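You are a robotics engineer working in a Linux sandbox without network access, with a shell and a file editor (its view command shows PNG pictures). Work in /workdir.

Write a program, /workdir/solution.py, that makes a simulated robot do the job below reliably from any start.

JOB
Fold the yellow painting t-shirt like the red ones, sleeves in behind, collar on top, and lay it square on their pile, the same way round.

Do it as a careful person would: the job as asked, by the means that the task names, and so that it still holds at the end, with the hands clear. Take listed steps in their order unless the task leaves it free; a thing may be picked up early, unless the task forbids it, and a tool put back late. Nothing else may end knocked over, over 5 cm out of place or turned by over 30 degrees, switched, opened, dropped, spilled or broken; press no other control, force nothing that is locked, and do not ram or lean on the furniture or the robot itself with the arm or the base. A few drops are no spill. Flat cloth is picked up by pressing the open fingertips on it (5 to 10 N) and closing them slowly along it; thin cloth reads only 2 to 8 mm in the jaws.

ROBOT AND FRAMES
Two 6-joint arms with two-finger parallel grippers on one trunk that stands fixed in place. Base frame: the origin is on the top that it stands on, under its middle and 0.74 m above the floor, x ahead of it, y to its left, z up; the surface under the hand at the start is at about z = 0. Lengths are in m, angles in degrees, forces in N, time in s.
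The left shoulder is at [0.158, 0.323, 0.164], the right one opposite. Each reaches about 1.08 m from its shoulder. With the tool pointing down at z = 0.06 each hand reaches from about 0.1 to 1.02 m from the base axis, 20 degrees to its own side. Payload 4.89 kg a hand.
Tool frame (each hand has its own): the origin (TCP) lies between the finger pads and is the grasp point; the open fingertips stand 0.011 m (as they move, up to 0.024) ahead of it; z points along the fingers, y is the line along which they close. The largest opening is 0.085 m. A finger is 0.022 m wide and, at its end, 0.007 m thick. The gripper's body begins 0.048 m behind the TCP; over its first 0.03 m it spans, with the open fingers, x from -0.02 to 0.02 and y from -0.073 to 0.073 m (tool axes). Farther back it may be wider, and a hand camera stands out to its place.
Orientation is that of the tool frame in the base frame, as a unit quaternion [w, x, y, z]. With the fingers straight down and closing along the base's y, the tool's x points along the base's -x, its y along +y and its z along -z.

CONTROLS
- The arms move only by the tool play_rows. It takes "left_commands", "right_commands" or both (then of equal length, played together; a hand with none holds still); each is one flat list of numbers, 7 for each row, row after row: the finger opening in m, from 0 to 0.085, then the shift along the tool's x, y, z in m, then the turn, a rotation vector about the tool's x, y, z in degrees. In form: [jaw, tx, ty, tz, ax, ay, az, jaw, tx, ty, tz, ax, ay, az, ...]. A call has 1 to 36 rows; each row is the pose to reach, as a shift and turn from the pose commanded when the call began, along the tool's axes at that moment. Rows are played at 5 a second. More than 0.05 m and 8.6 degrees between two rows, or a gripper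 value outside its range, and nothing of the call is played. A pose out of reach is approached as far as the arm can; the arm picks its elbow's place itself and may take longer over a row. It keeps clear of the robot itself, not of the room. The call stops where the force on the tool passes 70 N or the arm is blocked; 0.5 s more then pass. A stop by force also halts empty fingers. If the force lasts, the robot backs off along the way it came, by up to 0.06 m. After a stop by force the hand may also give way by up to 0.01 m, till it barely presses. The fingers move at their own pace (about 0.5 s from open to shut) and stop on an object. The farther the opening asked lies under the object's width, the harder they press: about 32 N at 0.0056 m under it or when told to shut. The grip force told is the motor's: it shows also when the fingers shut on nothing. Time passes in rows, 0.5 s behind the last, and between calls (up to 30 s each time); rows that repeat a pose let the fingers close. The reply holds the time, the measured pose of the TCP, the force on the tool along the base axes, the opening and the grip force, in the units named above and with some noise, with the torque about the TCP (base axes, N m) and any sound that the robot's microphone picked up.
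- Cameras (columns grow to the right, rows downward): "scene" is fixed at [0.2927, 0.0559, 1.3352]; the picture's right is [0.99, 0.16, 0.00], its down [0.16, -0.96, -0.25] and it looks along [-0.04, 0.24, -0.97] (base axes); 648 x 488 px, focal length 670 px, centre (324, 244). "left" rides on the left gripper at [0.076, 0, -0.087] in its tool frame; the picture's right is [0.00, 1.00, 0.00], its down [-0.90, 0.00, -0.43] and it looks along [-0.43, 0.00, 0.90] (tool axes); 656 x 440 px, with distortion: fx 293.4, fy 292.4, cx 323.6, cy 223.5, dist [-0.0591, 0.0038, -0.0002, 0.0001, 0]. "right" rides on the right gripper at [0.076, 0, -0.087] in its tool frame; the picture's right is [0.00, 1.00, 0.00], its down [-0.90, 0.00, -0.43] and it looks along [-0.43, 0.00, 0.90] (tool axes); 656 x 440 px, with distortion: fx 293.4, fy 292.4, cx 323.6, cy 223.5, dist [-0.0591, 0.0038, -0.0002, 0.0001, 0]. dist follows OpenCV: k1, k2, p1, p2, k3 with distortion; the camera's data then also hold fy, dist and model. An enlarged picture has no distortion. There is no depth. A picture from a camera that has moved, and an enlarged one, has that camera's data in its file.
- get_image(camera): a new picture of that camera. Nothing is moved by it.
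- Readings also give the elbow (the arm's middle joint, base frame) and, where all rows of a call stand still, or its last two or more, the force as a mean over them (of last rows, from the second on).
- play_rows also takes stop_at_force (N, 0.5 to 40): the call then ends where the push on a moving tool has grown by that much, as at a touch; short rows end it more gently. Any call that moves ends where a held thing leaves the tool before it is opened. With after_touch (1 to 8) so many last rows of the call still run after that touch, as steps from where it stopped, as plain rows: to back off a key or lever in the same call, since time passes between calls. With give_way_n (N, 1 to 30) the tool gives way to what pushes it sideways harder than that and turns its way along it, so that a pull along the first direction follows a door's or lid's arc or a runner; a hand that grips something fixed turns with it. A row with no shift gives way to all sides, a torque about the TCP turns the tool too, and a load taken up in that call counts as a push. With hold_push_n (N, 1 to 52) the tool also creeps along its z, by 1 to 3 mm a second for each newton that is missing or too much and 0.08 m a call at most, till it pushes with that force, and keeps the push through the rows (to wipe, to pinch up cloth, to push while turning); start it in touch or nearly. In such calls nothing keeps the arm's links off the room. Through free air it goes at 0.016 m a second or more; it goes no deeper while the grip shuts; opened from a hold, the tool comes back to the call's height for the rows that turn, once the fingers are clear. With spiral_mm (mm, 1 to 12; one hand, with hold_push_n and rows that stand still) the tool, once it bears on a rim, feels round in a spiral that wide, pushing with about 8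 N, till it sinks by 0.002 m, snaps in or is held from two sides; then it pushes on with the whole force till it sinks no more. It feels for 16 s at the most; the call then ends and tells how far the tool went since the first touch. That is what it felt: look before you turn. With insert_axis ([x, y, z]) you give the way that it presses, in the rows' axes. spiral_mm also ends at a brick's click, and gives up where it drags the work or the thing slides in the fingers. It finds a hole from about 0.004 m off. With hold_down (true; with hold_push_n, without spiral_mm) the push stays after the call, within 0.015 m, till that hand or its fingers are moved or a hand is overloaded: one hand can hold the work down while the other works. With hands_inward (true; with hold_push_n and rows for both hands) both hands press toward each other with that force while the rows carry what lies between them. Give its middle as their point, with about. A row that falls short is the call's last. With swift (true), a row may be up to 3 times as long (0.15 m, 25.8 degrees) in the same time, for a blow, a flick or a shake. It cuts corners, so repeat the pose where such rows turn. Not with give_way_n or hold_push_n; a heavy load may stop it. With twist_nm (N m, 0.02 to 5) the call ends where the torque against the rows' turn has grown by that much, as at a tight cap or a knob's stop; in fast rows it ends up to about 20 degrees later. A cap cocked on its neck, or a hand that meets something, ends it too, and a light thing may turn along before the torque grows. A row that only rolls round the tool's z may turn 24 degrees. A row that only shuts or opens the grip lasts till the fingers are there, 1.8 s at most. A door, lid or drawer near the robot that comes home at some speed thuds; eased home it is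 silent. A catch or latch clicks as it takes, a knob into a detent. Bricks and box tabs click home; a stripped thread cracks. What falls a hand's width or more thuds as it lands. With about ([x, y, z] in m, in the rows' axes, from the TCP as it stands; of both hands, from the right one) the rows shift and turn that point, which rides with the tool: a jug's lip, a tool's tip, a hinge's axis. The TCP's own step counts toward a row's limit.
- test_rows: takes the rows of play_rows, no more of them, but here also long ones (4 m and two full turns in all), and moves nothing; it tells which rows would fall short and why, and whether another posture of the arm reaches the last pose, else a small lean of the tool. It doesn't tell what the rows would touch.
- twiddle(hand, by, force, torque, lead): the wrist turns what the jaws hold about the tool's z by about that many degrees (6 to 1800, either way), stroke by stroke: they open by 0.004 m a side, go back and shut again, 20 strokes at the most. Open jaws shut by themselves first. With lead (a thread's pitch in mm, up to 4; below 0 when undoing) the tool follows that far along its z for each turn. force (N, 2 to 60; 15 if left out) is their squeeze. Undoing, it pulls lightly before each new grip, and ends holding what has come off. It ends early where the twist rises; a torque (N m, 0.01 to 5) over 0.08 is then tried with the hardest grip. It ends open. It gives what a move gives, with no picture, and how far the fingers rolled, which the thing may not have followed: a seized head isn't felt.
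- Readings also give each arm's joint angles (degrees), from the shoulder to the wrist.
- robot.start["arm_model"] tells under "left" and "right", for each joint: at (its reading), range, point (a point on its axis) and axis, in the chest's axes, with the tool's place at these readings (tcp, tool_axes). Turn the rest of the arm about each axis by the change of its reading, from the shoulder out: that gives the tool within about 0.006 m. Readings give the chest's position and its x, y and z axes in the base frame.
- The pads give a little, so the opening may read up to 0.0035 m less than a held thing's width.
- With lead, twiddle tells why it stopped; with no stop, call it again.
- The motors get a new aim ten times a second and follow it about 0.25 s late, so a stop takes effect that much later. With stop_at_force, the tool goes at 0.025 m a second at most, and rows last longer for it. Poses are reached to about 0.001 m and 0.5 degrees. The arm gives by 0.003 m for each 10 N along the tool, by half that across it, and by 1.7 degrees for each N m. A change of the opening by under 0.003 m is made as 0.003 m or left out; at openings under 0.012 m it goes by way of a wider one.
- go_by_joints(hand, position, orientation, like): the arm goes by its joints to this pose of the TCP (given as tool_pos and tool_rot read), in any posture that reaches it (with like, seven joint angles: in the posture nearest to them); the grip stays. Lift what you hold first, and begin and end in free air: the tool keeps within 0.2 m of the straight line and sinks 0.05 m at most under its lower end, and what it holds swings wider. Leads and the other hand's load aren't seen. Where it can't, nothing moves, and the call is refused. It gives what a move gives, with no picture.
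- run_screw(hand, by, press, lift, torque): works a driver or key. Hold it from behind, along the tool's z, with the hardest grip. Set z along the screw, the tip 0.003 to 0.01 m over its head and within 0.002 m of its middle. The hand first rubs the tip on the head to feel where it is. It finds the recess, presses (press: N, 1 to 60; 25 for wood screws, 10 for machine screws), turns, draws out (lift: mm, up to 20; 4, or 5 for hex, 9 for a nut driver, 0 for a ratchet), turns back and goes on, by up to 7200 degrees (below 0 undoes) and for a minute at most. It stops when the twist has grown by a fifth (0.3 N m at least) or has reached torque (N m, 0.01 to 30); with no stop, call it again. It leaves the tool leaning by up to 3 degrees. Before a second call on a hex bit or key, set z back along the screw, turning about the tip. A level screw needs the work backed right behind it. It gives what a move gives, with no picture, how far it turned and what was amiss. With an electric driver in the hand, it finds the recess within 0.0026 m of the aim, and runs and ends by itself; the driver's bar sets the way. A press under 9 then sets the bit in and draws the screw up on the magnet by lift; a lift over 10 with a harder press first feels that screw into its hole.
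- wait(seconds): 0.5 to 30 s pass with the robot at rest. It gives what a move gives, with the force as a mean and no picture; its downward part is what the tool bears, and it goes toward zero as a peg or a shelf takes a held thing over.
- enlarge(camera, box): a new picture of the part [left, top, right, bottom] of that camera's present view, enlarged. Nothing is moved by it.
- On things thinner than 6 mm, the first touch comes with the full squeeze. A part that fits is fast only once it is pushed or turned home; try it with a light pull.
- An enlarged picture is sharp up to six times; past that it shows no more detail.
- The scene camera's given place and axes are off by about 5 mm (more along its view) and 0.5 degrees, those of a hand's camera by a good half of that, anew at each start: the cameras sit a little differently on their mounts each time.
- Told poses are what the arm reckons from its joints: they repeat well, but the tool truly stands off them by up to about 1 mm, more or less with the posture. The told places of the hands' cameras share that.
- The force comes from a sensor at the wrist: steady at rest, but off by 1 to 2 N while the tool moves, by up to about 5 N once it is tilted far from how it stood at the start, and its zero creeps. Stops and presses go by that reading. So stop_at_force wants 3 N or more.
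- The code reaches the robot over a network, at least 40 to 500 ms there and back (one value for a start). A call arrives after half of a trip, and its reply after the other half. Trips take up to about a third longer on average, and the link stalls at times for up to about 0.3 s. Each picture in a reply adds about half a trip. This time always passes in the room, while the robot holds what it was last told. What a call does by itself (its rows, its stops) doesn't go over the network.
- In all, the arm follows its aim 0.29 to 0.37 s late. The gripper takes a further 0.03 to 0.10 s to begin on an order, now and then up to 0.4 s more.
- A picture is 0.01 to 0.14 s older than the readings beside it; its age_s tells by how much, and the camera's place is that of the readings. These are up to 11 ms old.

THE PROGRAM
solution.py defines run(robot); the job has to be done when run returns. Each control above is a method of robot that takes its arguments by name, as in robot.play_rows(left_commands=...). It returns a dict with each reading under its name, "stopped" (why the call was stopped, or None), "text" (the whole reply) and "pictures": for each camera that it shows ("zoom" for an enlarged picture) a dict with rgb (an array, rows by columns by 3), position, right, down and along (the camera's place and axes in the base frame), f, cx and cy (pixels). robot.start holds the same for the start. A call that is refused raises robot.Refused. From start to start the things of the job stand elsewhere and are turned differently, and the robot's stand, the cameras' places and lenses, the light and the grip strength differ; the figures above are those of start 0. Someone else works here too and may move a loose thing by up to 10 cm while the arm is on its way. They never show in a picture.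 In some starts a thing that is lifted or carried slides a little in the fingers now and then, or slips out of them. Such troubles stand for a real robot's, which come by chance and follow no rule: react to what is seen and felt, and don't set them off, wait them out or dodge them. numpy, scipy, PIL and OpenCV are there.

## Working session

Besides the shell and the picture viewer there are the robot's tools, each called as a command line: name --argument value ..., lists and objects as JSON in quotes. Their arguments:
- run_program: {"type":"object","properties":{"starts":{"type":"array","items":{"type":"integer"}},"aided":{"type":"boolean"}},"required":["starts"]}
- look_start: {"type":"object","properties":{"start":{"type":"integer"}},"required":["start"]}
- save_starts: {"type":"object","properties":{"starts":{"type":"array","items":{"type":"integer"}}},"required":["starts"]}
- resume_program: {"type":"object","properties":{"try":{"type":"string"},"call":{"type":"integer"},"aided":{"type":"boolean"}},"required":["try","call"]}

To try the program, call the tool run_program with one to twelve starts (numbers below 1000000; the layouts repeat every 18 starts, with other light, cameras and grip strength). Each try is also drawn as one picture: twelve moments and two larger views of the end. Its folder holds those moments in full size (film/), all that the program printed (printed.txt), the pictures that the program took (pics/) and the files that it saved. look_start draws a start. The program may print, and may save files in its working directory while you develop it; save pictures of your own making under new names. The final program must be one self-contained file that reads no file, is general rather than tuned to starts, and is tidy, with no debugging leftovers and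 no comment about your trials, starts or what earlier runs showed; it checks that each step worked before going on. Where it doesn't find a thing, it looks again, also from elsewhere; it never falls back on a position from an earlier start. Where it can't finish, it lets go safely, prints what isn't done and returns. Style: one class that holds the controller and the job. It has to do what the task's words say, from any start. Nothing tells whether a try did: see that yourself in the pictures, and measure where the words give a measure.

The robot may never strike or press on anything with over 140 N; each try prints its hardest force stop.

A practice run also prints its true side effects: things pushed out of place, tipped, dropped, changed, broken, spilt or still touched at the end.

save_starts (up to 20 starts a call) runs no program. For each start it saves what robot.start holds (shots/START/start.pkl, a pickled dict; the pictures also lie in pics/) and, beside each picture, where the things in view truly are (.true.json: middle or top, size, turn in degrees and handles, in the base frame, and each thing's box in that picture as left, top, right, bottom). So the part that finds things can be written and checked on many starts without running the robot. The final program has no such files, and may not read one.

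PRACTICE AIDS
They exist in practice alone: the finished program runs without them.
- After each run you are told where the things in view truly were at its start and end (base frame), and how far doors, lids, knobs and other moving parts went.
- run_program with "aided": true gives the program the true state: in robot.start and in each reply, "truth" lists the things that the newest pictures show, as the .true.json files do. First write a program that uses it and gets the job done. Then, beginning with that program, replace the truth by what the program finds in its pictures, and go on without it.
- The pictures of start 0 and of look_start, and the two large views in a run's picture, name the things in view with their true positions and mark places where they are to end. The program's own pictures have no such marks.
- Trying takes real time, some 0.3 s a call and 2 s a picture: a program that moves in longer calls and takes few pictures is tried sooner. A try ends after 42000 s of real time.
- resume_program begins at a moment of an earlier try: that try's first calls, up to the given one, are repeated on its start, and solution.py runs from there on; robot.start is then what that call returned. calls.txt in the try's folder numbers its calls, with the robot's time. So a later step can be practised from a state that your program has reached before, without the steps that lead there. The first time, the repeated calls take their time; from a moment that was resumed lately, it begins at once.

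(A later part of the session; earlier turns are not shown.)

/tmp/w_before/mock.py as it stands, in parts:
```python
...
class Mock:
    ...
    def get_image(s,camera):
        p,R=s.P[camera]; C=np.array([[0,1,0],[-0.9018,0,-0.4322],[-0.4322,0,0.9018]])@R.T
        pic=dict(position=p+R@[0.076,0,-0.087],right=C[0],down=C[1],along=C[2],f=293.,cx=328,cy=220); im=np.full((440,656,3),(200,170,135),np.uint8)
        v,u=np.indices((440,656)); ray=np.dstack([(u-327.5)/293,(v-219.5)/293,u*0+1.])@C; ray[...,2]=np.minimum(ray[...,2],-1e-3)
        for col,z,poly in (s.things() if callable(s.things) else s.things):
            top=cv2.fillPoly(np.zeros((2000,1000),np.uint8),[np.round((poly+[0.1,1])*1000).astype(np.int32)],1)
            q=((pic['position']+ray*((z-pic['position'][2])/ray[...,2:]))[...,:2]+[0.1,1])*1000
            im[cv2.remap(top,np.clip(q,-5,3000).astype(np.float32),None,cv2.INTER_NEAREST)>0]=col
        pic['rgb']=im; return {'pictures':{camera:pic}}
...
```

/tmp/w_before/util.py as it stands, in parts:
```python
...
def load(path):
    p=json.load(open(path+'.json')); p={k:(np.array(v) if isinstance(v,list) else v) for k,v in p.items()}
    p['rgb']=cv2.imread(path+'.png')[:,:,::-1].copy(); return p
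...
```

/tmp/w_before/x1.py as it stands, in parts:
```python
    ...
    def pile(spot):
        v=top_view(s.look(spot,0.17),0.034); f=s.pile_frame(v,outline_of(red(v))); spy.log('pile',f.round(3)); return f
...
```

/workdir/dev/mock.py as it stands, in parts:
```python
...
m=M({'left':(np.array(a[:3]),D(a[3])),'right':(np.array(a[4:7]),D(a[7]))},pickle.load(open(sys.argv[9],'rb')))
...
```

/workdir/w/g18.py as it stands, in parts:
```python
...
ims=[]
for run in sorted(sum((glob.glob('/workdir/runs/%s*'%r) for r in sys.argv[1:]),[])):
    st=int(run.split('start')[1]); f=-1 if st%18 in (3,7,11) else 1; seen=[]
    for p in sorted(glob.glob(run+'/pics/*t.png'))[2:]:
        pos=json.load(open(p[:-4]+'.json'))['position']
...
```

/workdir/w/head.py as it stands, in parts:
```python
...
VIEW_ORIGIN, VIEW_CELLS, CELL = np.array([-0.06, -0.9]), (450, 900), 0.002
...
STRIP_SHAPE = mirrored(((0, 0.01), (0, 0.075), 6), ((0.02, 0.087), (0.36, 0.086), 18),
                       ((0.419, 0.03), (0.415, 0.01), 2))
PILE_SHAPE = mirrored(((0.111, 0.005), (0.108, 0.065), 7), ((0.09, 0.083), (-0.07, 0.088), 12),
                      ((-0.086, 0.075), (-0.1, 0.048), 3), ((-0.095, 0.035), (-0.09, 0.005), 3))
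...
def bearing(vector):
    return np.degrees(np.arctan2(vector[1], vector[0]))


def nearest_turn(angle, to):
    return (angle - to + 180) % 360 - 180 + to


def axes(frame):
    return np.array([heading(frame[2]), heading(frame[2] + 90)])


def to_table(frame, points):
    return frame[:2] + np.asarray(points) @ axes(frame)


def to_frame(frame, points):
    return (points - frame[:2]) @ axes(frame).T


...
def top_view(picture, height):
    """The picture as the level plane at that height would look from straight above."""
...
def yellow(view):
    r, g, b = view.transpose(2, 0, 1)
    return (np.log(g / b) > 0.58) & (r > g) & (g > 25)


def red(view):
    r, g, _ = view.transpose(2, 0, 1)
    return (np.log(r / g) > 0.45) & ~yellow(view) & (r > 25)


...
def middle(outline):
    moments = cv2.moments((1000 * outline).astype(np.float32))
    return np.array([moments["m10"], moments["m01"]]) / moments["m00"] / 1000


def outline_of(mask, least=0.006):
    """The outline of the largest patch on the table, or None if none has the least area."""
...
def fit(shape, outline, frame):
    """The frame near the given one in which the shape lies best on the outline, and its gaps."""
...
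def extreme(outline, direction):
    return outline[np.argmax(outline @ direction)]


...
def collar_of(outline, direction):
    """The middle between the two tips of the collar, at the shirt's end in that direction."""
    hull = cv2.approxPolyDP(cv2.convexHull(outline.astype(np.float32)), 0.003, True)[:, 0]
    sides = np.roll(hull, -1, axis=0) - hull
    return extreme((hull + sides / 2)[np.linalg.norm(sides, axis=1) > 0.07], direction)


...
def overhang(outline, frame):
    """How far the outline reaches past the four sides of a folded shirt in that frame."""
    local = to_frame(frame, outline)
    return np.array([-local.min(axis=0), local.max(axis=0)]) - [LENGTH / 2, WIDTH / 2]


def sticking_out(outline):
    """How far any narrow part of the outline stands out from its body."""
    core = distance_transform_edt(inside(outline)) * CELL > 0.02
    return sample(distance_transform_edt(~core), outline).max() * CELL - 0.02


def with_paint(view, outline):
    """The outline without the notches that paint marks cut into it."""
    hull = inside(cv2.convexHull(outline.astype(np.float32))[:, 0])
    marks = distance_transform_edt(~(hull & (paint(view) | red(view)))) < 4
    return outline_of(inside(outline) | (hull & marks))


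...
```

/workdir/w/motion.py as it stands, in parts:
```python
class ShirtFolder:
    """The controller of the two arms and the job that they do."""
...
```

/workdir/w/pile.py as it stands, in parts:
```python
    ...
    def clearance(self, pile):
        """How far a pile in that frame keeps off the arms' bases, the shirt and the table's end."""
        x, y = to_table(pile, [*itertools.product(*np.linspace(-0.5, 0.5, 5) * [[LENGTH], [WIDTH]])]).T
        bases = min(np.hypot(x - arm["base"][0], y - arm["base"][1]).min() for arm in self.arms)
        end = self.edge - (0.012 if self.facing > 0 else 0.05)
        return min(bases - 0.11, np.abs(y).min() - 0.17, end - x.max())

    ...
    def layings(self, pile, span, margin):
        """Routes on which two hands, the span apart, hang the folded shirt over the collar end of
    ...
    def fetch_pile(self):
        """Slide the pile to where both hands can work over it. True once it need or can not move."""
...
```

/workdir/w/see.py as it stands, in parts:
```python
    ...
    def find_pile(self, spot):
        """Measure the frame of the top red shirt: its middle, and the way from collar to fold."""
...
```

View /tmp/m.png

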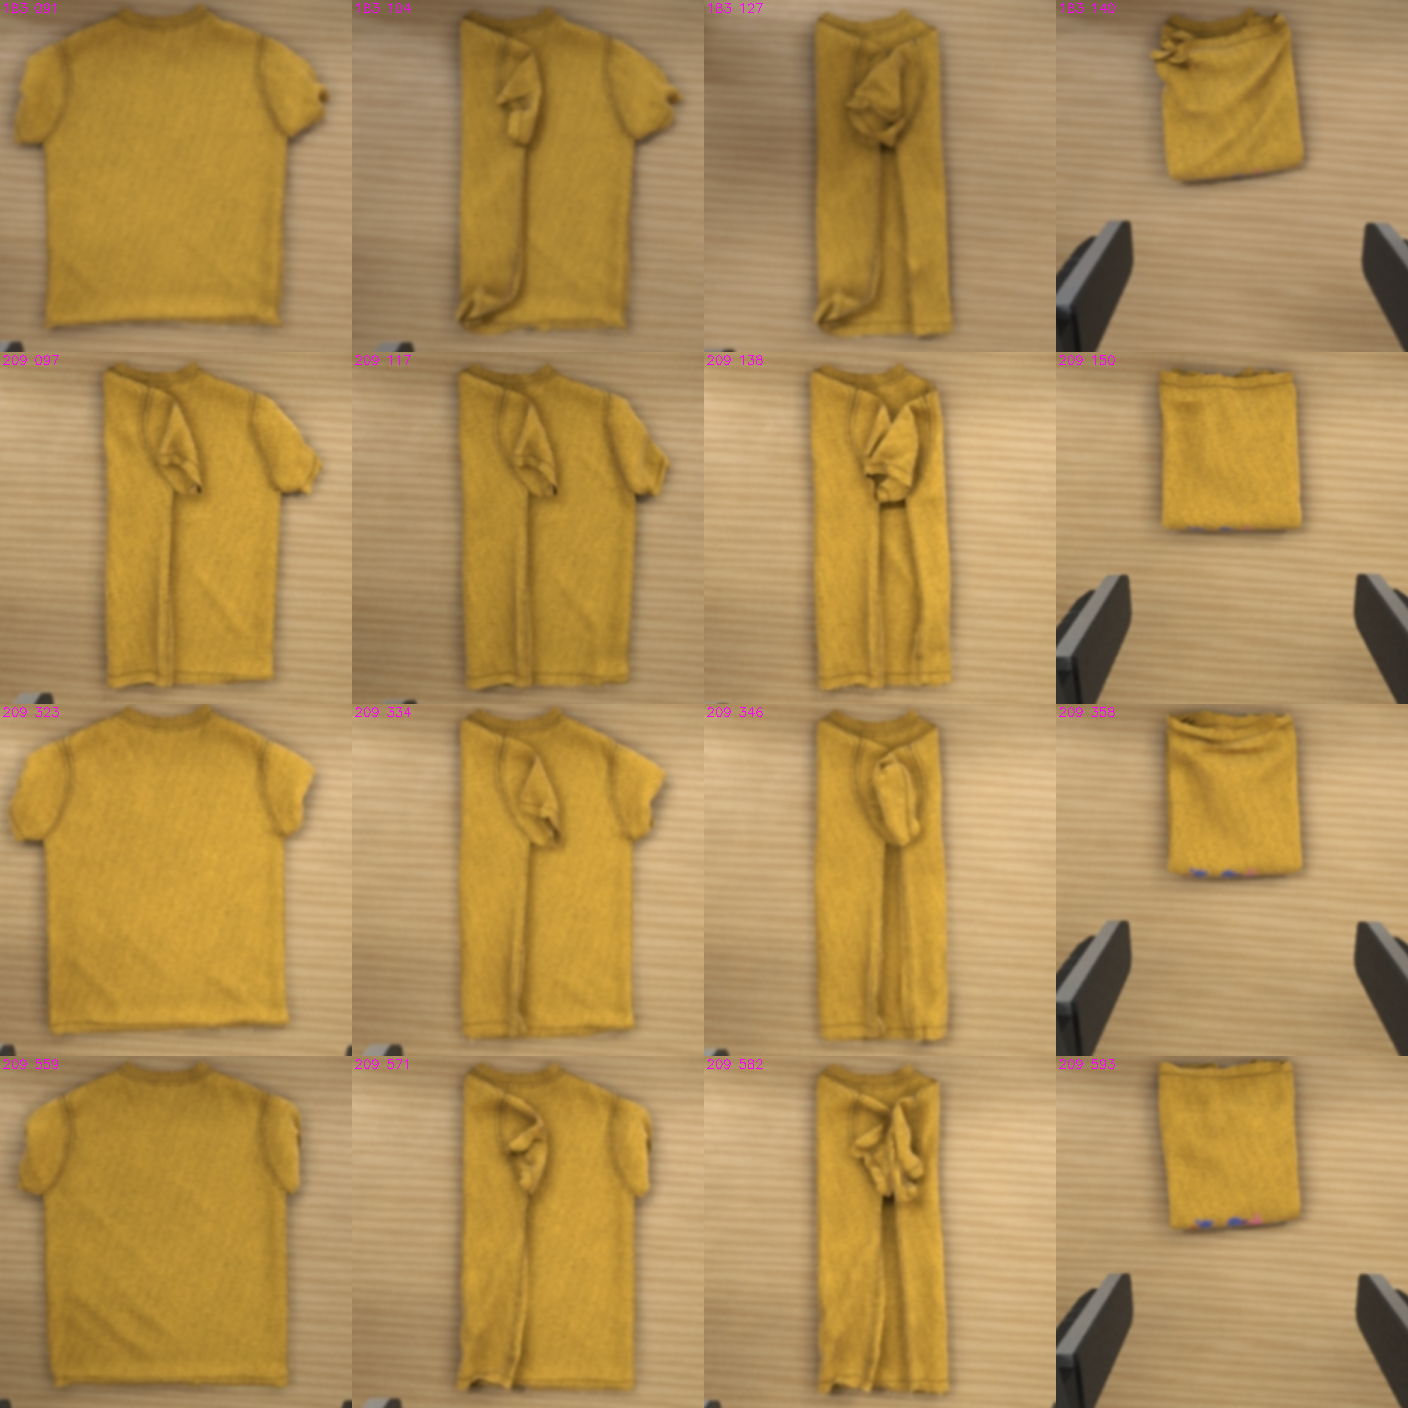

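```bash
cd /workdir/runs/036_start209; sed -n '374,390p' calls.txt | cut -c1-260; ls pics | grep png | sed -n '1,200p' | tr '\n' ' '; ls film; cat ../../w/m.py | head -20
```

```text
374 746.7 s play_rows
375 746.9 s get_image
376 747.2 s test_rows
377 752.0 s play_rows
378 752.2 s get_image
379 753.4 s play_rows
380 756.8 s play_rows
381 764.5 s play_rows
382 768.3 s play_rows
383 769.3 s play_rows
384 770.3 s play_rows
385 771.4 s play_rows
386 772.4 s play_rows
387 776.2 s play_rows
388 778.6 s play_rows
389 778.9 s test_rows
390 782.7 s play_rows
000_left.png 000_right.png 000_scene.png 001_scene.png 004_right.png 008_right.png 011_right.png 022_left.png 025_left.png 044_left.png 047_left.png 065_left.png 068_left.png 079_left.png 083_left.png 087_left.png 097_left.png 108_left.png 117_left.png 128_left.png 138_left.png 141_left.png 150_left.png 154_right.png 174_right.png 179_left.png 185_left.png 186_right.png 191_right.png 196_right.png 207_right.png 217_right.png 227_right.png 237_right.png 240_right.png 243_right.png 253_right.png 257_left.png 260_left.png 272_left.png 275_left.png 288_left.png 291_left.png 306_left.png 309_left.png 320_left.png 323_left.png 326_left.png 334_left.png 338_left.png 346_left.png 349_left.png 358_left.png 361_right.png 373_right.png 377_left.png 382_left.png 383_right.png 388_right.png 393_right.png 402_right.png 405_right.png 408_right.png 418_right.png 421_left.png 424_left.png 438_left.png 441_left.png 453_left.png 456_right.png 466_right.png 469_left.png 472_left.png 475_right.png 478_left.png 481_left.png 497_left.png 500_left.png 511_left.png 514_right.png 524_right.png 527_left.png 530_left.png 543_left.png 546_left.png 556_left.png 559_left.png 562_left.png 571_left.png 574_left.png 582_left.png 585_left.png 593_left.png 597_right.png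 608_right.png 612_left.png 617_left.png 618_right.png 623_right.png 628_right.png 637_right.png 640_right.png 643_right.png 652_right.png 655_left.png 658_left.png 661_left.png 675_left.png 678_left.png 689_left.png 693_right.png 701_right.png 704_left.png 707_left.png 710_left.png 723_left.png 727_left.png 738_left.png 741_right.png 750_right.png 753_left.png 757_left.png 760_right.png 763_left.png 766_left.png 780_left.png 783_left.png 794_left.png 797_right.png 807_right.png 810_left.png 813_left.png 825_left.png 828_left.png 839_left.png 842_left.png 845_left.png 853_left.png 856_left.png 864_right.png 00_0s.png
01_54s.png
02_104s.png
03_170s.png
04_251s.png
05_394s.png
06_558s.png
07_813s.png
08_951s.png
09_1182s.png
10_1386s.png
11_1675s.png
import sys,glob,cv2,numpy as np,os
# m.py run cols width [picture name patterns]
d=sorted(glob.glob('/workdir/runs/'+(sys.argv[1] if sys.argv[1]!='-' else '')+'*'))[-1]; cols=int(sys.argv[2]); w=int(sys.argv[3]); fs=[]
for p in sys.argv[4:] or ['*']: fs+=sorted(glob.glob(f'{d}/{p}.png' if '/' in p else f'{d}/pics/{p}.png'))
ims=[]
for f in fs:
    im=cv2.imread(f); h=int(w*0.68); k=min(w/im.shape[1],h/im.shape[0])
    im=cv2.resize(im,None,fx=k,fy=k,interpolation=cv2.INTER_AREA if k<1 else cv2.INTER_CUBIC)
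    c=np.zeros((h,w,3),np.uint8); c[:min(h,im.shape[0]),:min(w,im.shape[1])]=im[:h,:w]
    cv2.putText(c,os.path.basename(f)[:-4],(3,14),0,0.5,(255,0,255),1); ims.append(c)
while len(ims)%cols: ims.append(np.zeros_like(ims[0]))
cv2.imwrite('/tmp/m.png',np.vstack([np.hstack(ims[i:i+cols]) for i in range(0,len(ims),cols)]))
```

```bash
cd /workdir/w; python m.py 036_start209 3 620 '179*' '185*' '186*' '377*' '382*' '383*' '612*' '617*' '618*'; cat shim.py; cat mk.sh fin.sh; cat x10.py
```

```text
# ---------------------------------------------------------------- development only
import pickle, time, traceback
np.set_printoptions(suppress=True, precision=3, linewidth=200)
class Spy:
    def __init__(s, robot):
        s.r = robot; s.Refused = robot.Refused; s.start = dict(robot.start); s.t0 = time.time(); s.t = s.start['t']; s.truth = s.start.get('truth'); s.n = 0; s.seen = {}
        if 'arm_model' not in s.start: s.start['arm_model'] = pickle.load(open('/workdir/shots/0/start.pkl', 'rb'))['arm_model']
    def log(s, *a): print('[%5.1f|%4.0f|%3d]' % (s.t, time.time() - s.t0, s.n), *a, flush=True, file=open('log.txt', 'a'))
    def once(s, key, text):
        if s.seen.get(key) != text: s.log('   ', key, text)
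        s.seen[key] = text
    def show(s):
        for t in s.truth or []:
            if 'paint' in t['name']: s.once('own', f"{t['own_corners']} neck {t['neck']} open {t['lies_open']} top {t['top_z']}"); s.once('corners', t.get('corners'))
            if 'red t' in t['name']: s.once('red%d' % (t['centre'][2] > 0.02), f"{t['centre']} {t['yaw'] - 90}")
    def __getattr__(s, name):
        def call(**k):
            r = getattr(s.r, name)(**k); s.n += 1; s.t = r.get('t', s.t); s.truth = r.get('truth', s.truth)
            if name == 'play_rows':
                n = len(next(iter(k.values()))) // 7
                s.log('rows', n, *[f"{h[0]}{np.round(r[h+'_tool_pos'],3)} F{r[h+'_wrist_force']} w{r[h+'_width']}" for h in NAME if h + '_commands' in k], (r['stopped'] or '')[:150], ' '.join(l[:150] for l in r['text'].split('\n') if 'short' in l or 'sound' in l))
            elif name == 'test_rows':
                if 'short' in r['text']: s.log('test', r['text'][:130].replace('\n', ' '))
            else:
                s.log(name, k.get('camera', ''))
                if name == 'get_image': s.show()
            return r
        return call
def spied(robot):
    spy = Spy(robot); s = ShirtFolder(spy)
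    def wrap(name, result=True):
        f = getattr(s, name)
        def g(*a, **k):
            if not result: spy.log('>>', name, s.lies)
            if name == 'check_stack': spy.log('   pile', s.pile)
            try: r = f(*a, **k)
            except RuntimeError as e: spy.log('!!', name, e); raise
            if result: spy.log('<<', name, r if name != 'find_pile' else s.pile)
            return r
        setattr(s, name, g)
    for n in 'open_out trail spread lay_by_hem fold_side fold_up fetch_pile slide stack check_stack return_pile put_down'.split(): wrap(n, False)
    for n in 'pile_moved still_there pinch stretch shirt_frame find_pile'.split(): wrap(n)
    return spy, s
#!/bin/bash
cd /workdir/w; cat head.py <(echo; echo) motion.py motion2.py see.py cloth.py pile.py shim.py $1 > ../solution.py; python3 -m py_compile ../solution.py
#!/bin/bash
cd /workdir/w; cat head.py <(echo; echo) motion.py motion2.py see.py cloth.py pile.py | sed -e :a -e '/^\n*$/{$d;N;ba' -e '}' | cat - tail.py > ../solution.py; python3 -m py_compile ../solution.py
def run(robot):
    robot.start['pictures']=pickle.load(open('/workdir/shots/3/start.pkl','rb'))['pictures']
    spy,s=spied(robot); s.home=np.array([0.269,-0.587,182]); s.pile=np.array([0.35,-0.428,182]); s.lies='on the pile'
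    print(s.carry_out([s.return_pile],12),s.pile); s.clear_hands()
```

View /tmp/m.png

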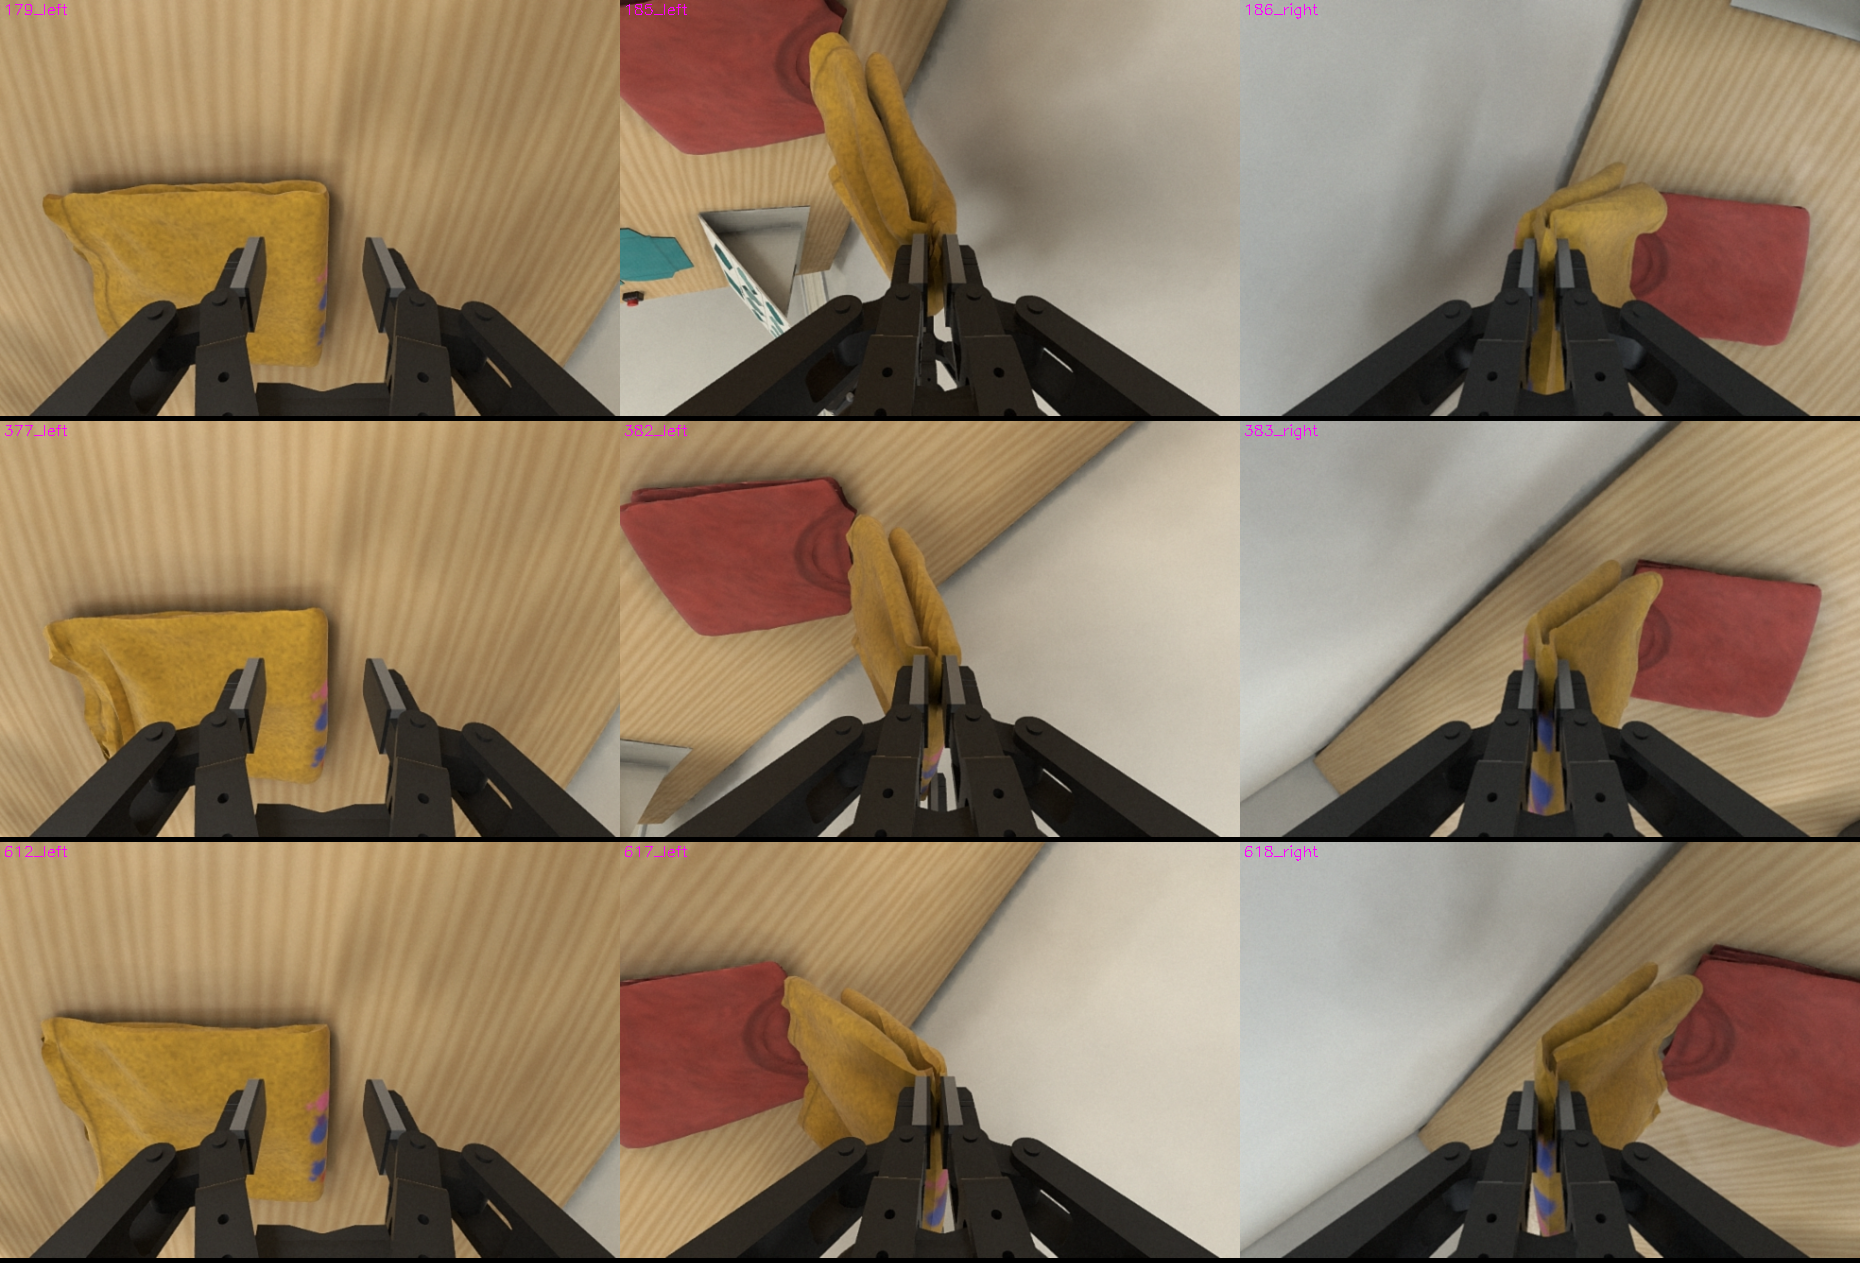

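```bash
cd /workdir/w; ls ../runs | cut -c1-3 | uniq -c | tail -12 | tr '\n' ' '; echo; cat > g19.py <<'E'
# each stack against the strip, the packet and the hands' lean: g19.py run...
from h1 import *
from mock import Mock
import json
np.set_printoptions(suppress=True,precision=3,linewidth=200)
def box(v,fr):
    a,b=np.meshgrid(np.arange(0.15,-0.15,-0.001),np.arange(0.135,-0.135,-0.001),indexing='ij'); P=(to_table(fr,np.dstack([a,b]))-VIEW_ORIGIN)/CELL
    im=np.clip(cv2.remap(v,P[...,1].astype(np.float32),P[...,0].astype(np.float32),cv2.INTER_CUBIC),0,255).astype(np.uint8)[:,:,::-1].copy()
    cv2.rectangle(im,(135-94,150-114),(135+94,150+114),(255,255,255),1); return im
s=ShirtFolder(Mock(6,[])); ims=[]
for run in sorted(sum((glob.glob('/workdir/runs/%s*'%r) for r in sys.argv[1:]),[])):
    st=int(run.split('start')[1].split('_')[0]); f=-1 if st%18 in (3,7,11) else 1
    P=sorted((p[:-4] for p in glob.glob(run+'/pics/*t.png')),key=lambda p:int(p.split('/')[-1].split('_')[0]))[2:]
    N=[int(p.split('/')[-1].split('_')[0]) for p in P]; J=[json.load(open(p+'.json')) for p in P]
    for i in range(len(P)-2):
        if not(N[i+1]==N[i]+1 and 'left' in P[i] and 'right' in P[i+1]): continue
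        try:
            v=top_view(load(P[i-2]),0.034); s.find=lambda *a:(v,outline_of(red(v))); s.find_pile(None); pile=s.pile
            v2=top_view(load(P[i+2]),0.054); o=with_paint(v2,outline_of(yellow(v2))); sides=overhang(o,pile)
        except Exception as e: print(st,'?',e); continue
        lean=[]
        for j in J[i:i+2]:
            z=0.903*np.array(j['along'])-0.43*np.array(j['down']); lean.append(np.degrees(np.arcsin(axes(pile)@-z[:2])))
        c=sk=ln=np.nan
        for k in range(i-3,max(i-14,-1),-1):
            if J[k]['position'][2]<0.395 or abs(J[k]['position'][1])>0.2: continue
            so=outline_of(yellow(top_view(load(P[k]),0.006 if J[k]['position'][2]>0.5 else 0.012))); w=np.ptp(so,axis=0)
            if w[0]>0.38 and w[1]<0.23:
                fr,g=fit(STRIP_SHAPE,so,np.array([extreme(so,-f*X)[0],middle(so)[1],bearing(f*X)])); c=1000*to_frame(fr,collar_of(so,axes(fr)[0]))[1]; break
            elif w[0]<0.3:
                fr,g=fit(PILE_SHAPE,so,np.array([*middle(so),bearing(-f*X)])); a,b=to_frame(fr,so).T; sk=1000*(a[abs(b-0.065)<0.006].max()-a[abs(b+0.065)<0.006].max()); ln=1000*np.ptp(a)
        a,b=to_frame(pile,o).T; r=b[abs(a-0.08)<0.01]
        print(run[14:17],'%3d L%2d'%(st,st%18),'ang %4d'%nearest_turn(pile[2],0),'pitch %3.0f lean %3.0f %3.0f'%(lean[0][0],lean[0][1],lean[1][1]),'| strip %3.0f slant %3.0f len %3.0f |'%(c,sk,ln),'%3.0f %3.0f %3.0f %3.0f'%tuple(1000*sides.T.ravel()),'foldmid %3.0f collar %3.0f'%(500*(r.max()+r.min()),1000*to_frame(pile,collar_of(o,-axes(pile)[0]))[1]),'out %d'%(1000*sticking_out(o)))
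        im=box(v2,pile); cv2.putText(im,'%s %d %d'%(run[14:17],st,N[i+2]),(2,14),0,0.5,(255,0,255),1); ims.append(im)
C=7
while len(ims)%C: ims.append(0*ims[0])
cv2.imwrite('/tmp/m.png',np.vstack([np.hstack(ims[i:i+C]) for i in range(0,len(ims),C)]))
E
python g19.py 029 030 031 032 033 034 036
```

```text
      6 025       1 026       1 027       3 028       6 029       1 030       1 031      12 032      12 033      12 034       1 035      12 036 
126 ? the red shirts do not show as a neat pile
127 ? the red shirts do not show as a neat pile
144 ? the red shirts do not show as a neat pile
147 ? the red shirts do not show as a neat pile
148 ? the red shirts do not show as a neat pile
150 ? the red shirts do not show as a neat pile
151 ? the red shirts do not show as a neat pile
155 ? the red shirts do not show as a neat pile
033 156 L12 ang  -15 pitch  35 lean   4  -5 | strip  -3 slant   0 len 221 |   2  -6  -8  -1 foldmid   1 collar  23 out 5
033 157 L13 ang   20 pitch  34 lean -17 -35 | strip  -3 slant  -2 len 221 |   5  -2  -7  12 foldmid   1 collar   3 out 4
033 158 L14 ang   26 pitch  20 lean -18 -37 | strip   2 slant   5 len 223 |   3   6 -10   9 foldmid   3 collar  -3 out 4
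033 159 L15 ang   24 pitch  20 lean -18 -37 | strip   3 slant   3 len 217 |   0   6   2  20 foldmid   7 collar  26 out 4
033 160 L16 ang  -20 pitch  35 lean   5  -5 | strip  -3 slant   5 len 228 |   8  -8   1   5 foldmid  -1 collar   0 out 4
033 161 L17 ang    3 pitch  35 lean  -5 -19 | strip  -0 slant   1 len 223 |  10  -0   1   3 foldmid  -1 collar  -5 out 7
033 162 L 0 ang   -3 pitch  49 lean -16 -32 | strip -12 slant   2 len 219 |   5  -4   3  17 foldmid   1 collar  -4 out 4
033 164 L 2 ang   23 pitch  34 lean -17 -35 | strip -12 slant   2 len 214 |  -9   6   1   3 foldmid  -4 collar -14 out 6
033 167 L 5 ang    6 pitch  34 lean -17 -35 | strip  -5 slant  -4 len 214 |  -4  -3  -2  10 foldmid   1 collar  -6 out 7
033 169 L 7 ang -134 pitch  20 lean -19  -5 | strip   0 slant  -0 len 218 |   0   4  -6   0 foldmid   2 collar  -3 out 4
034 180 L 0 ang   -4 pitch  49 lean -16 -32 | strip  -9 slant   1 len 215 |  -9   1  -7  13 foldmid   4 collar   9 out 6
034 181 L 1 ang  -29 pitch  50 lean   5  -5 | strip  -7 slant   5 len 227 |   8 -10   3  -2 foldmid  -1 collar  -6 out 4
034 183 L 3 ang  161 pitch  20 lean  -5   5 | strip  12 slant   1 len 218 |   1   3  -8  13 foldmid   9 collar  43 out 5
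034 186 L 6 ang   24 pitch  34 lean -17 -35 | strip  -6 slant  -1 len 221 |   5  -3  -7  22 foldmid   5 collar  11 out 5
034 186 L 6 ang   20 pitch  34 lean -17 -35 | strip   3 slant  -2 len 217 |  -1   3   2  11 foldmid   3 collar  -1 out 4
034 188 L 8 ang    1 pitch  20 lean  -5 -19 | strip  -6 slant   2 len 214 | -12   9 -11  11 foldmid   2 collar   3 out 5
034 189 L 9 ang   18 pitch  20 lean -18 -37 | strip   0 slant  -0 len 224 |   8  -7  -3  15 foldmid   2 collar   5 out 4
034 190 L10 ang  -23 pitch  50 lean  -4 -18 | strip  -2 slant  -1 len 211 |  -4  -6  -3   7 foldmid   1 collar   3 out 6
034 191 L11 ang -164 pitch  18 lean -37 -17 | strip   8 slant   1 len 209 |  -4  -2  -4  -4 foldmid   0 collar   4 out 7
034 192 L12 ang  -15 pitch  50 lean   4  -4 | strip   2 slant  -1 len 214 |   2  -8   4   5 foldmid   2 collar   4 out 5
034 194 L14 ang   26 pitch  20 lean -18 -37 | strip  -2 slant   1 len 226 |   6   3  -3  19 foldmid   2 collar   6 out 4
034 195 L15 ang   26 pitch  20 lean  -5 -19 | strip  -1 slant  -3 len 224 |   6  -7  -7   3 foldmid   3 collar   2 out 5
034 197 L17 ang    3 pitch  20 lean  -5 -20 | strip  -1 slant   7 len 224 |   5  -6  -7   2 foldmid   2 collar  11 out 4
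036 199 L 1 ang  -28 pitch  50 lean   4  -4 | strip  -3 slant   3 len 210 | -12   5  -1  -4 foldmid  -2 collar  -0 out 5
036 200 L 2 ang   22 pitch  34 lean -17 -35 | strip  -7 slant  -1 len 212 |  -8   6   6   7 foldmid  -1 collar -11 out 6
036 201 L 3 ang  161 pitch  35 lean  -5   5 | strip   4 slant  -3 len 213 | -12  16  -5  -6 foldmid   4 collar  -3 out 7
036 202 L 4 ang    3 pitch  20 lean  -5 -20 | strip  -8 slant  -1 len 215 | -25  17  -2   4 foldmid   1 collar   6 out 6
036 202 L 4 ang    3 pitch  20 lean  -5 -19 | strip  -7 slant  -1 len 217 | -25  14   4  -4 foldmid  -4 collar   1 out 5
036 202 L 4 ang    2 pitch  20 lean  -5 -20 | strip  -4 slant   0 len 214 | -25  15   8  -5 foldmid  -5 collar  -4 out 4
036 202 L 4 ang    3 pitch  20 lean  -5 -19 | strip   0 slant  -5 len 216 | -24  13  -3  -7 foldmid  -1 collar  -7 out 5
036 203 L 5 ang    6 pitch  34 lean -17 -35 | strip  -4 slant   3 len 217 |   1  -2   8   8 foldmid  -6 collar -13 out 5
036 204 L 6 ang   24 pitch  20 lean -18 -37 | strip  -8 slant  -3 len 218 |  -8  13  -9  13 foldmid   2 collar  -1 out 5
036 205 L 7 ang -138 pitch  35 lean  -5   5 | strip  -0 slant   1 len 219 |  -3   1  -3 -10 foldmid  -6 collar   0 out 4
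036 209 L11 ang -160 pitch  19 lean -37 -18 | strip  17 slant   3 len 213 | -18  12  -9  24 foldmid   5 collar  26 out 5
036 209 L11 ang -130 pitch  20 lean -20  -5 | strip   6 slant  -2 len 216 | -18   4 -12  11 foldmid   8 collar  29 out 6
036 209 L11 ang -136 pitch  35 lean  -5   5 | strip   7 slant  -1 len 219 |  -8   1  -3   7 foldmid   7 collar  30 out 4
036 211 L13 ang   20 pitch  34 lean -17 -35 | strip -13 slant   6 len 216 | -19  15   0  -6 foldmid  -1 collar -13 out 4
036 212 L14 ang   26 pitch  19 lean -18 -37 | strip  -1 slant   1 len 205 | -20  10  -0  -1 foldmid  -3 collar   1 out 4
036 213 L15 ang   19 pitch  20 lean   5  -5 | strip  -2 slant   3 len 215 | -10   9   6   0 foldmid  -3 collar   3 out 5
036 214 L16 ang  -19 pitch  35 lean   4  -5 | strip  15 slant   2 len 218 |   2  -2  -3  -4 foldmid  -1 collar  11 out 5
```

```bash
cd /workdir; python - <<'E'
import json,glob
f=glob.glob('shots/4/pics/*scene.true.json')[0]
d=json.load(open(f))
for t in (d if isinstance(d,list) else d.get('things',d)):
    if 'shirt' in str(t): print(t)
E
for r in runs/033_*; do echo $r; grep -E "own |corners|red1" $r/log.txt | tail -3 | cut -c18-260; done 2>/dev/null | head -30;  for r in runs/032_*; do echo $r; grep -E "own |corners|red1" $r/log.txt | tail -3 | cut -c18-260; done 2>/dev/null | head -24
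```

```text
{'name': 'painting t-shirt', 'centre': [0.312, 0.205, 0.026], 'corners': [[0.418, 0.155, 0.005], [0.384, 0.275, 0.031], [0.226, 0.308, 0.007], [0.264, 0.101, 0.008]], 'top_z': 0.073, 'own_corners': [[0.295, 0.214, 0.001], [0.321, 0.152, 0.001], [0.339, 0.114, 0.005], [0.256, 0.286, 0.001]], 'lies_open': 0.24, 'neck': [0.298, 0.091, 0.001], 'box': [317, 263, 453, 394]}
{'name': 'folded red t-shirt', 'centre': [0.428, 0.465, 0.031], 'size': [0.189, 0.229, 0.021], 'yaw': 93.0, 'tilt': 0, 'foot_top_z': [0.021, 0.042], 'box': [324, 121, 455, 226]}
{'name': 'folded red t-shirt', 'centre': [0.417, 0.459, 0.01], 'size': [0.189, 0.229, 0.021], 'yaw': 90.0, 'tilt': 0, 'foot_top_z': [-0.002, 0.022], 'box': [323, 159, 451, 234]}
runs/033_start156
    corners [[0.45, 0.493, 0.058], [0.238, 0.564, 0.028], [0.19, 0.397, 0.035], [0.399, 0.331, 0.058]]
    own [[0.304, 0.067, 0.007], [0.399, 0.042, 0.004], [0.36, -0.026, 0.04], [0.218, -0.137, 0.005]] neck [0.356, -0.195, 0.024] open 0.36 top 0.066
    corners [[0.422, 0.033, 0.016], [0.294, 0.069, 0.004], [0.215, -0.16, 0.011], [0.36, -0.267, 0.016]]
runs/033_start157
    own [[0.244, 0.442, 0.045], [0.22, 0.552, 0.045], [0.273, 0.444, 0.063], [0.259, 0.554, 0.054]] neck [0.199, 0.479, 0.035] open 0.29 top 0.074
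    corners [[0.434, 0.461, 0.054], [0.394, 0.615, 0.058], [0.179, 0.567, 0.045], [0.231, 0.394, 0.046]]
    red1 [0.314, 0.509, 0.031] 17.0
runs/033_start158
    corners [[0.29, 0.389, 0.145], [0.228, 0.503, 0.115], [0.164, 0.502, 0.083], [0.241, 0.327, 0.08]]
    own [[0.302, 0.434, 0.051], [0.244, 0.508, 0.046], [0.258, 0.424, 0.063], [0.269, 0.466, 0.045]] neck [0.206, 0.428, 0.029] open 0.3 top 0.08
    corners [[0.458, 0.444, 0.062], [0.383, 0.579, 0.063], [0.181, 0.511, 0.032], [0.245, 0.338, 0.039]]
runs/033_start159
    own [[0.355, 0.504, 0.054], [0.292, 0.627, 0.046], [0.331, 0.563, 0.054], [0.333, 0.628, 0.057]] neck [0.27, 0.576, 0.043] open 0.31 top 0.073
    corners [[0.511, 0.595, 0.06], [0.433, 0.737, 0.065], [0.246, 0.67, 0.026], [0.32, 0.496, 0.056]]
    red1 [0.38, 0.611, 0.031] 30.0
runs/033_start160
>> put_down on the pile
    own [[0.4, 0.042, 0.002], [0.335, -0.02, 0.002], [0.317, -0.17, 0.006], [0.366, -0.034, 0.001]] neck [0.253, -0.22, 0.003] open 0.33 top 0.051
    corners [[0.445, 0.037, 0.024], [0.315, 0.027, 0.024], [0.236, -0.259, 0.012], [0.37, -0.261, 0.018]]
runs/033_start161
    corners [[0.246, 0.369, 0.131], [0.259, 0.536, 0.103], [0.186, 0.542, 0.077], [0.203, 0.374, 0.087]]
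    own [[0.299, 0.422, 0.053], [0.28, 0.505, 0.054], [0.28, 0.455, 0.063], [0.308, 0.472, 0.056]] neck [0.23, 0.484, 0.027] open 0.29 top 0.08
    corners [[0.458, 0.387, 0.051], [0.449, 0.559, 0.057], [0.21, 0.534, 0.029], [0.239, 0.373, 0.037]]
runs/033_start162
    corners [[0.241, 0.512, 0.101], [0.163, 0.54, 0.116], [0.152, 0.364, 0.09], [0.217, 0.359, 0.121]]
    own [[0.224, 0.39, 0.052], [0.232, 0.504, 0.048], [0.238, 0.423, 0.062], [0.266, 0.484, 0.058]] neck [0.197, 0.433, 0.042] open 0.28 top 0.078
    corners [[0.416, 0.505, 0.062], [0.214, 0.53, 0.053], [0.194, 0.352, 0.045], [0.407, 0.346, 0.057]]
runs/033_start163
    corners [[0.46, 0.095, 0.008], [0.288, 0.186, 0.006], [0.312, -0.275, 0.014], [0.36, -0.271, 0.013]]
runs/032_start144
    own [[0.222, 0.392, 0.05], [0.264, 0.491, 0.048], [0.258, 0.436, 0.05], [0.301, 0.475, 0.063]] neck [0.214, 0.437, 0.043] open 0.27 top 0.083
    corners [[0.425, 0.51, 0.049], [0.238, 0.527, 0.068], [0.213, 0.352, 0.058], [0.42, 0.347, 0.059]]
    red1 [0.31, 0.433, 0.031] -5.0
runs/032_start145
    corners [[0.463, -0.112, 0.002], [0.498, 0.116, 0.003], [0.184, 0.232, 0.002], [0.184, -0.23, 0.02]]
    own [[0.452, -0.18, 0.009], [0.45, 0.088, 0.001], [0.236, 0.241, 0.006], [0.217, -0.146, 0.01]] neck [0.28, 0.06, 0.006] open 0.65 top 0.035
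    corners [[0.471, 0.093, 0.002], [0.208, 0.221, 0.007], [0.2, -0.173, 0.013], [0.452, -0.18, 0.009]]
runs/032_start146
    corners [[0.557, -0.01, 0.002], [0.517, 0.125, 0.013], [0.14, 0.069, 0.008], [0.129, -0.084, 0.025]]
    own [[0.568, 0.036, 0.005], [0.513, 0.065, 0.018], [0.472, 0.055, 0.004], [0.429, 0.087, 0.023]] neck [0.533, 0.047, 0.002] open 0.24 top 0.046
    corners [[0.574, -0.006, 0.014], [0.509, 0.129, 0.011], [0.33, 0.103, 0.018], [0.357, -0.048, 0.028]]
runs/032_start147
    own [[0.342, -0.507, 0.066], [0.335, -0.627, 0.054], [0.28, -0.638, 0.062], [0.238, -0.592, 0.056]] neck [0.346, -0.593, 0.054] open 0.25 top 0.082
    corners [[0.146, -0.515, 0.051], [0.149, -0.671, 0.066], [0.344, -0.671, 0.052], [0.342, -0.507, 0.066]]
    red1 [0.261, -0.583, 0.031] -176.0
runs/032_start148
    corners [[0.345, 0.387, 0.084], [0.344, 0.536, 0.102], [0.278, 0.551, 0.118], [0.289, 0.396, 0.199]]
    own [[0.331, 0.396, 0.051], [0.34, 0.486, 0.046], [0.426, 0.409, 0.055], [0.437, 0.539, 0.054]] neck [0.341, 0.459, 0.052] open 0.26 top 0.071
    corners [[0.548, 0.399, 0.058], [0.541, 0.548, 0.048], [0.344, 0.552, 0.043], [0.341, 0.366, 0.054]]
runs/032_start149
    own [[0.58, -0.013, 0.007], [0.571, 0.035, 0.001], [0.489, -0.027, 0.006], [0.483, 0.066, 0.016]] neck [0.556, 0.015, 0.002] open 0.26 top 0.036
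    corners [[0.581, -0.059, 0.011], [0.575, 0.098, 0.021], [0.362, 0.093, 0.013], [0.363, -0.071, 0.019]]
    red1 [0.322, 0.383, 0.031] 6.0
```

```bash
cd /workdir/runs/036_start205; sed -n '112,175p' calls.txt | awk '{printf "%s:%s ", $1, substr($4,1,4)}'; echo; ls pics | grep png | awk -F_ '$1>110 && $1<300' | tr '\n' ' '; cd ../../w; cat t12.py; cat mock.py | head -40
```

```text
112:test 113:play 114:play 115:play 116:play 117:test 118:play 119:get_ 120:play 121:test 122:play 123:get_ 124:test 125:play 126:get_ 127:play 128:play 129:play 130:play 131:play 132:play 133:test 134:play 135:get_ 136:test 137:test 138:play 139:play 140:play 141:play 142:test 143:play 144:get_ 145:test 146:play 147:get_ 148:test 149:play 150:get_ 151:play 152:play 153:play 154:play 155:play 156:play 157:play 158:play 159:play 160:play 161:play 162:test 163:play 164:get_ 165:test 166:play 167:get_ 168:play 169:play 170:play 171:play 172:play 173:play 174:play 175:play 
116_left.png 120_left.png 129_left.png 132_right.png 145_right.png 149_left.png 153_right.png 163_right.png 173_right.png 176_left.png 179_left.png 195_left.png 198_left.png 210_left.png 213_left.png 225_left.png 228_left.png 232_left.png 240_left.png 244_left.png 253_left.png 256_left.png 265_left.png 268_right.png 280_right.png 284_left.png 290_left.png 291_right.png 296_right.png 299_right.png from h1 import *
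from mock import Mock
import json,time
rng=np.random.default_rng(1); amp=float(sys.argv[1])
for st in map(int,sys.argv[2:]):
    T=json.load(open(glob.glob('/workdir/shots/%d/**/*scene.true.json'%st,recursive=True)[0])); T=T if isinstance(T,list) else T['things']
    t=max((t for t in T if 'red t' in t['name']),key=lambda t:t['centre'][2],default=None)
    if t is None: print(st,'?'); continue
    out=''; s=ShirtFolder(Mock(st,[])); s.find_pile=lambda *a:None; s.slide=lambda g:setattr(s,'pile',g+rng.normal(size=3)*[0.008,0.008,3]); t0=time.time()
    for k in range(10):
        s.home=None; s.pile=np.array([*t['centre'][:2],t['yaw']-90])+rng.uniform(-1,1,3)*[amp,amp,2]; n=m=0; G0=None
        while not s.fetch_pile() and n<6: n+=1
        G0=s.pile.round(2); ok=any(s.layings(s.pile,0.125,0))
        try:
            while not s.return_pile() and m<6: m+=1
        except RuntimeError: m='X%.2f'%np.linalg.norm((s.pile-s.home)[:2])
        out+=' %d%s%s'%(n,'/' if ok else '!',m)
    print(st,t['centre'][:2],t['yaw']-90,out,G0,'%.1fs'%((time.time()-t0)/6))
# kinematic stand-in: python3 mock.py start  (pictures are drawn from simple polygons)
import sys,os,runpy,copy; sys.path.insert(0,'/workdir/w')
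from util import *
from scipy.spatial.transform import Rotation as Rot
class Refused(Exception): pass
class Mock:
    Refused=Refused
    def __init__(s,i,things):
        s.start=start(i); s.t=0; s.things=things; s.P={}; s.w={}
        for h in('left','right'): s.P[h]=np.array(s.start[h+'_tool_pos']),Rot.from_quat(np.roll(s.start[h+'_tool_rot'],-1)).as_matrix(); s.w[h]=0.085
    def rep(s):
        r={'stopped':None,'text':'','t':s.t}
        for h,(p,R) in s.P.items():
            r[h+'_tool_pos']=np.round(p,4).tolist(); r[h+'_tool_rot']=np.roll(Rot.from_matrix(R).as_quat(),1).tolist(); r[h+'_wrist_force']=[0,0,7 if p[2]<0.028 else 0]; r[h+'_width']=round(max(0.005,s.w[h]),3)
        return r
    def play_rows(s,**k):
        for h in s.P:
            if h+'_commands' in k:
                rows=np.reshape(k[h+'_commands'],(-1,7)); p0,R0=s.P[h]; n=len(rows); assert n<=36
                for r in rows:
                    p,R=p0+R0@r[1:4],R0@Rot.from_rotvec(np.radians(r[4:])).as_matrix()
                    assert np.linalg.norm(p-s.P[h][0])<=0.05 and np.degrees(Rot.from_matrix(R.T@s.P[h][1]).magnitude())<=8.6 and 0<=r[0]<=0.085
                    s.P[h]=p,R; s.w[h]=r[0]
        s.t+=0.7+0.2*n; return s.rep()
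    def get_image(s,camera):
        p,R=s.P[camera]; C=np.array([[0,1,0],[-0.9018,0,-0.4322],[-0.4322,0,0.9018]])@R.T
        pic=dict(position=p+R@[0.076,0,-0.087],right=C[0],down=C[1],along=C[2],f=293.,cx=328,cy=220); im=np.full((440,656,3),(200,170,135),np.uint8)
        v,u=np.indices((440,656)); ray=np.dstack([(u-327.5)/293,(v-219.5)/293,u*0+1.])@C; ray[...,2]=np.minimum(ray[...,2],-1e-3)
        for col,z,poly in (s.things() if callable(s.things) else s.things):
            top=cv2.fillPoly(np.zeros((2000,1000),np.uint8),[np.round((poly+[0.1,1])*1000).astype(np.int32)],1)
            q=((pic['position']+ray*((z-pic['position'][2])/ray[...,2:]))[...,:2]+[0.1,1])*1000
            im[cv2.remap(top,np.clip(q,-5,3000).astype(np.float32),None,cv2.INTER_NEAREST)>0]=col
        pic['rgb']=im; return {'pictures':{camera:pic}}
    def enlarge(s,camera,box): return {'pictures':{'zoom':s.get_image(camera)['pictures'][camera]}}
    def test_rows(s,**k): return {'text':''}
def pile_polys(G,f):
    S=G['PILE_SHAPE']; n=len(S)//2; poly=np.vstack([S[:n],S[n:][::-1]]); a=np.radians(np.arange(-80,81,10))
    ring=np.vstack([np.c_[np.cos(a),np.sin(a)]*0.05,np.c_[np.cos(a),np.sin(a)][::-1]*0.047])+[-0.092,0]
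    return [((190,80,80),0.034,G['to_table'](f,poly)),((150,60,60),0.034,G['to_table'](f,ring))]
```

```bash
cd /workdir/w; cat > t18.py <<'E'
# replay of the pile planner on the pile pictures of a run: t18.py run start pics...
from h1 import *
from mock import Mock
np.set_printoptions(suppress=True,precision=3,linewidth=200)
st=int(sys.argv[2]); s=ShirtFolder(Mock(st%18,[])); print(s.edge)
for n in sys.argv[3:]:
    p=glob.glob('/workdir/runs/%s_start%d/pics/%s_*.png'%(sys.argv[1],st,n))[0][:-4]
    v=top_view(load(p),0.034); s.find=lambda *a:(v,outline_of(red(v))); s.slide=lambda g:print('   slide to',g); s.find_pile(None)
    print(n,s.pile,'clear %.3f'%s.clearance(s.pile),[any(s.layings(s.pile,0.13,m)) for m in (0,0.005,0.012,0.02)]); s.fetch_pile()
E
python t18.py 036 205 132 145 153 163 173 268 280; python t18.py 036 209 154 174 361 373 597 608; python m.py 036_start205 4 470 '132*' '145*' '153*' '163*' '173*' '268*' '280*' '296*'
```

```text
0.728
132 [  0.255  -0.629 203.172] clear 0.065 [False, False, False, False]
   slide to [  0.5    -0.349 227.172]
145 [  0.483  -0.343 240.037] clear 0.026 [False, False, False, False]
0.734
154 [  0.243  -0.673 208.514] clear 0.106 [False, False, False, False]
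   slide to [  0.5    -0.353 220.514]
174 [  0.531  -0.515 199.418] clear 0.013 [True, True, True, True]
361 [  0.241  -0.666 214.809] clear 0.101 [False, False, False, False]
   slide to [  0.5    -0.346 226.809]
373 [  0.505  -0.35  229.424] clear 0.031 [True, True, False, False]
597 [  0.241  -0.667 213.961] clear 0.102 [False, False, False, False]
   slide to [  0.5    -0.347 225.961]
608 [  0.504  -0.345 223.782] clear 0.028 [True, True, True, False]Traceback (most recent call last):
  File "/workdir/w/t18.py", line 8, in <module>
    v=top_view(load(p),0.034); s.find=lambda *a:(v,outline_of(red(v))); s.slide=lambda g:print('   slide to',g); s.find_pile(None)
                                                                                                                 ~~~~~~~~~~~^^^^^^
  File "/workdir/solution.py", line 626, in find_pile
    spot, _, angle = cv2.minAreaRect(outline.astype(np.float32))
                                     ^^^^^^^^^^^^^^
AttributeError: 'NoneType' object has no attribute 'astype'
```

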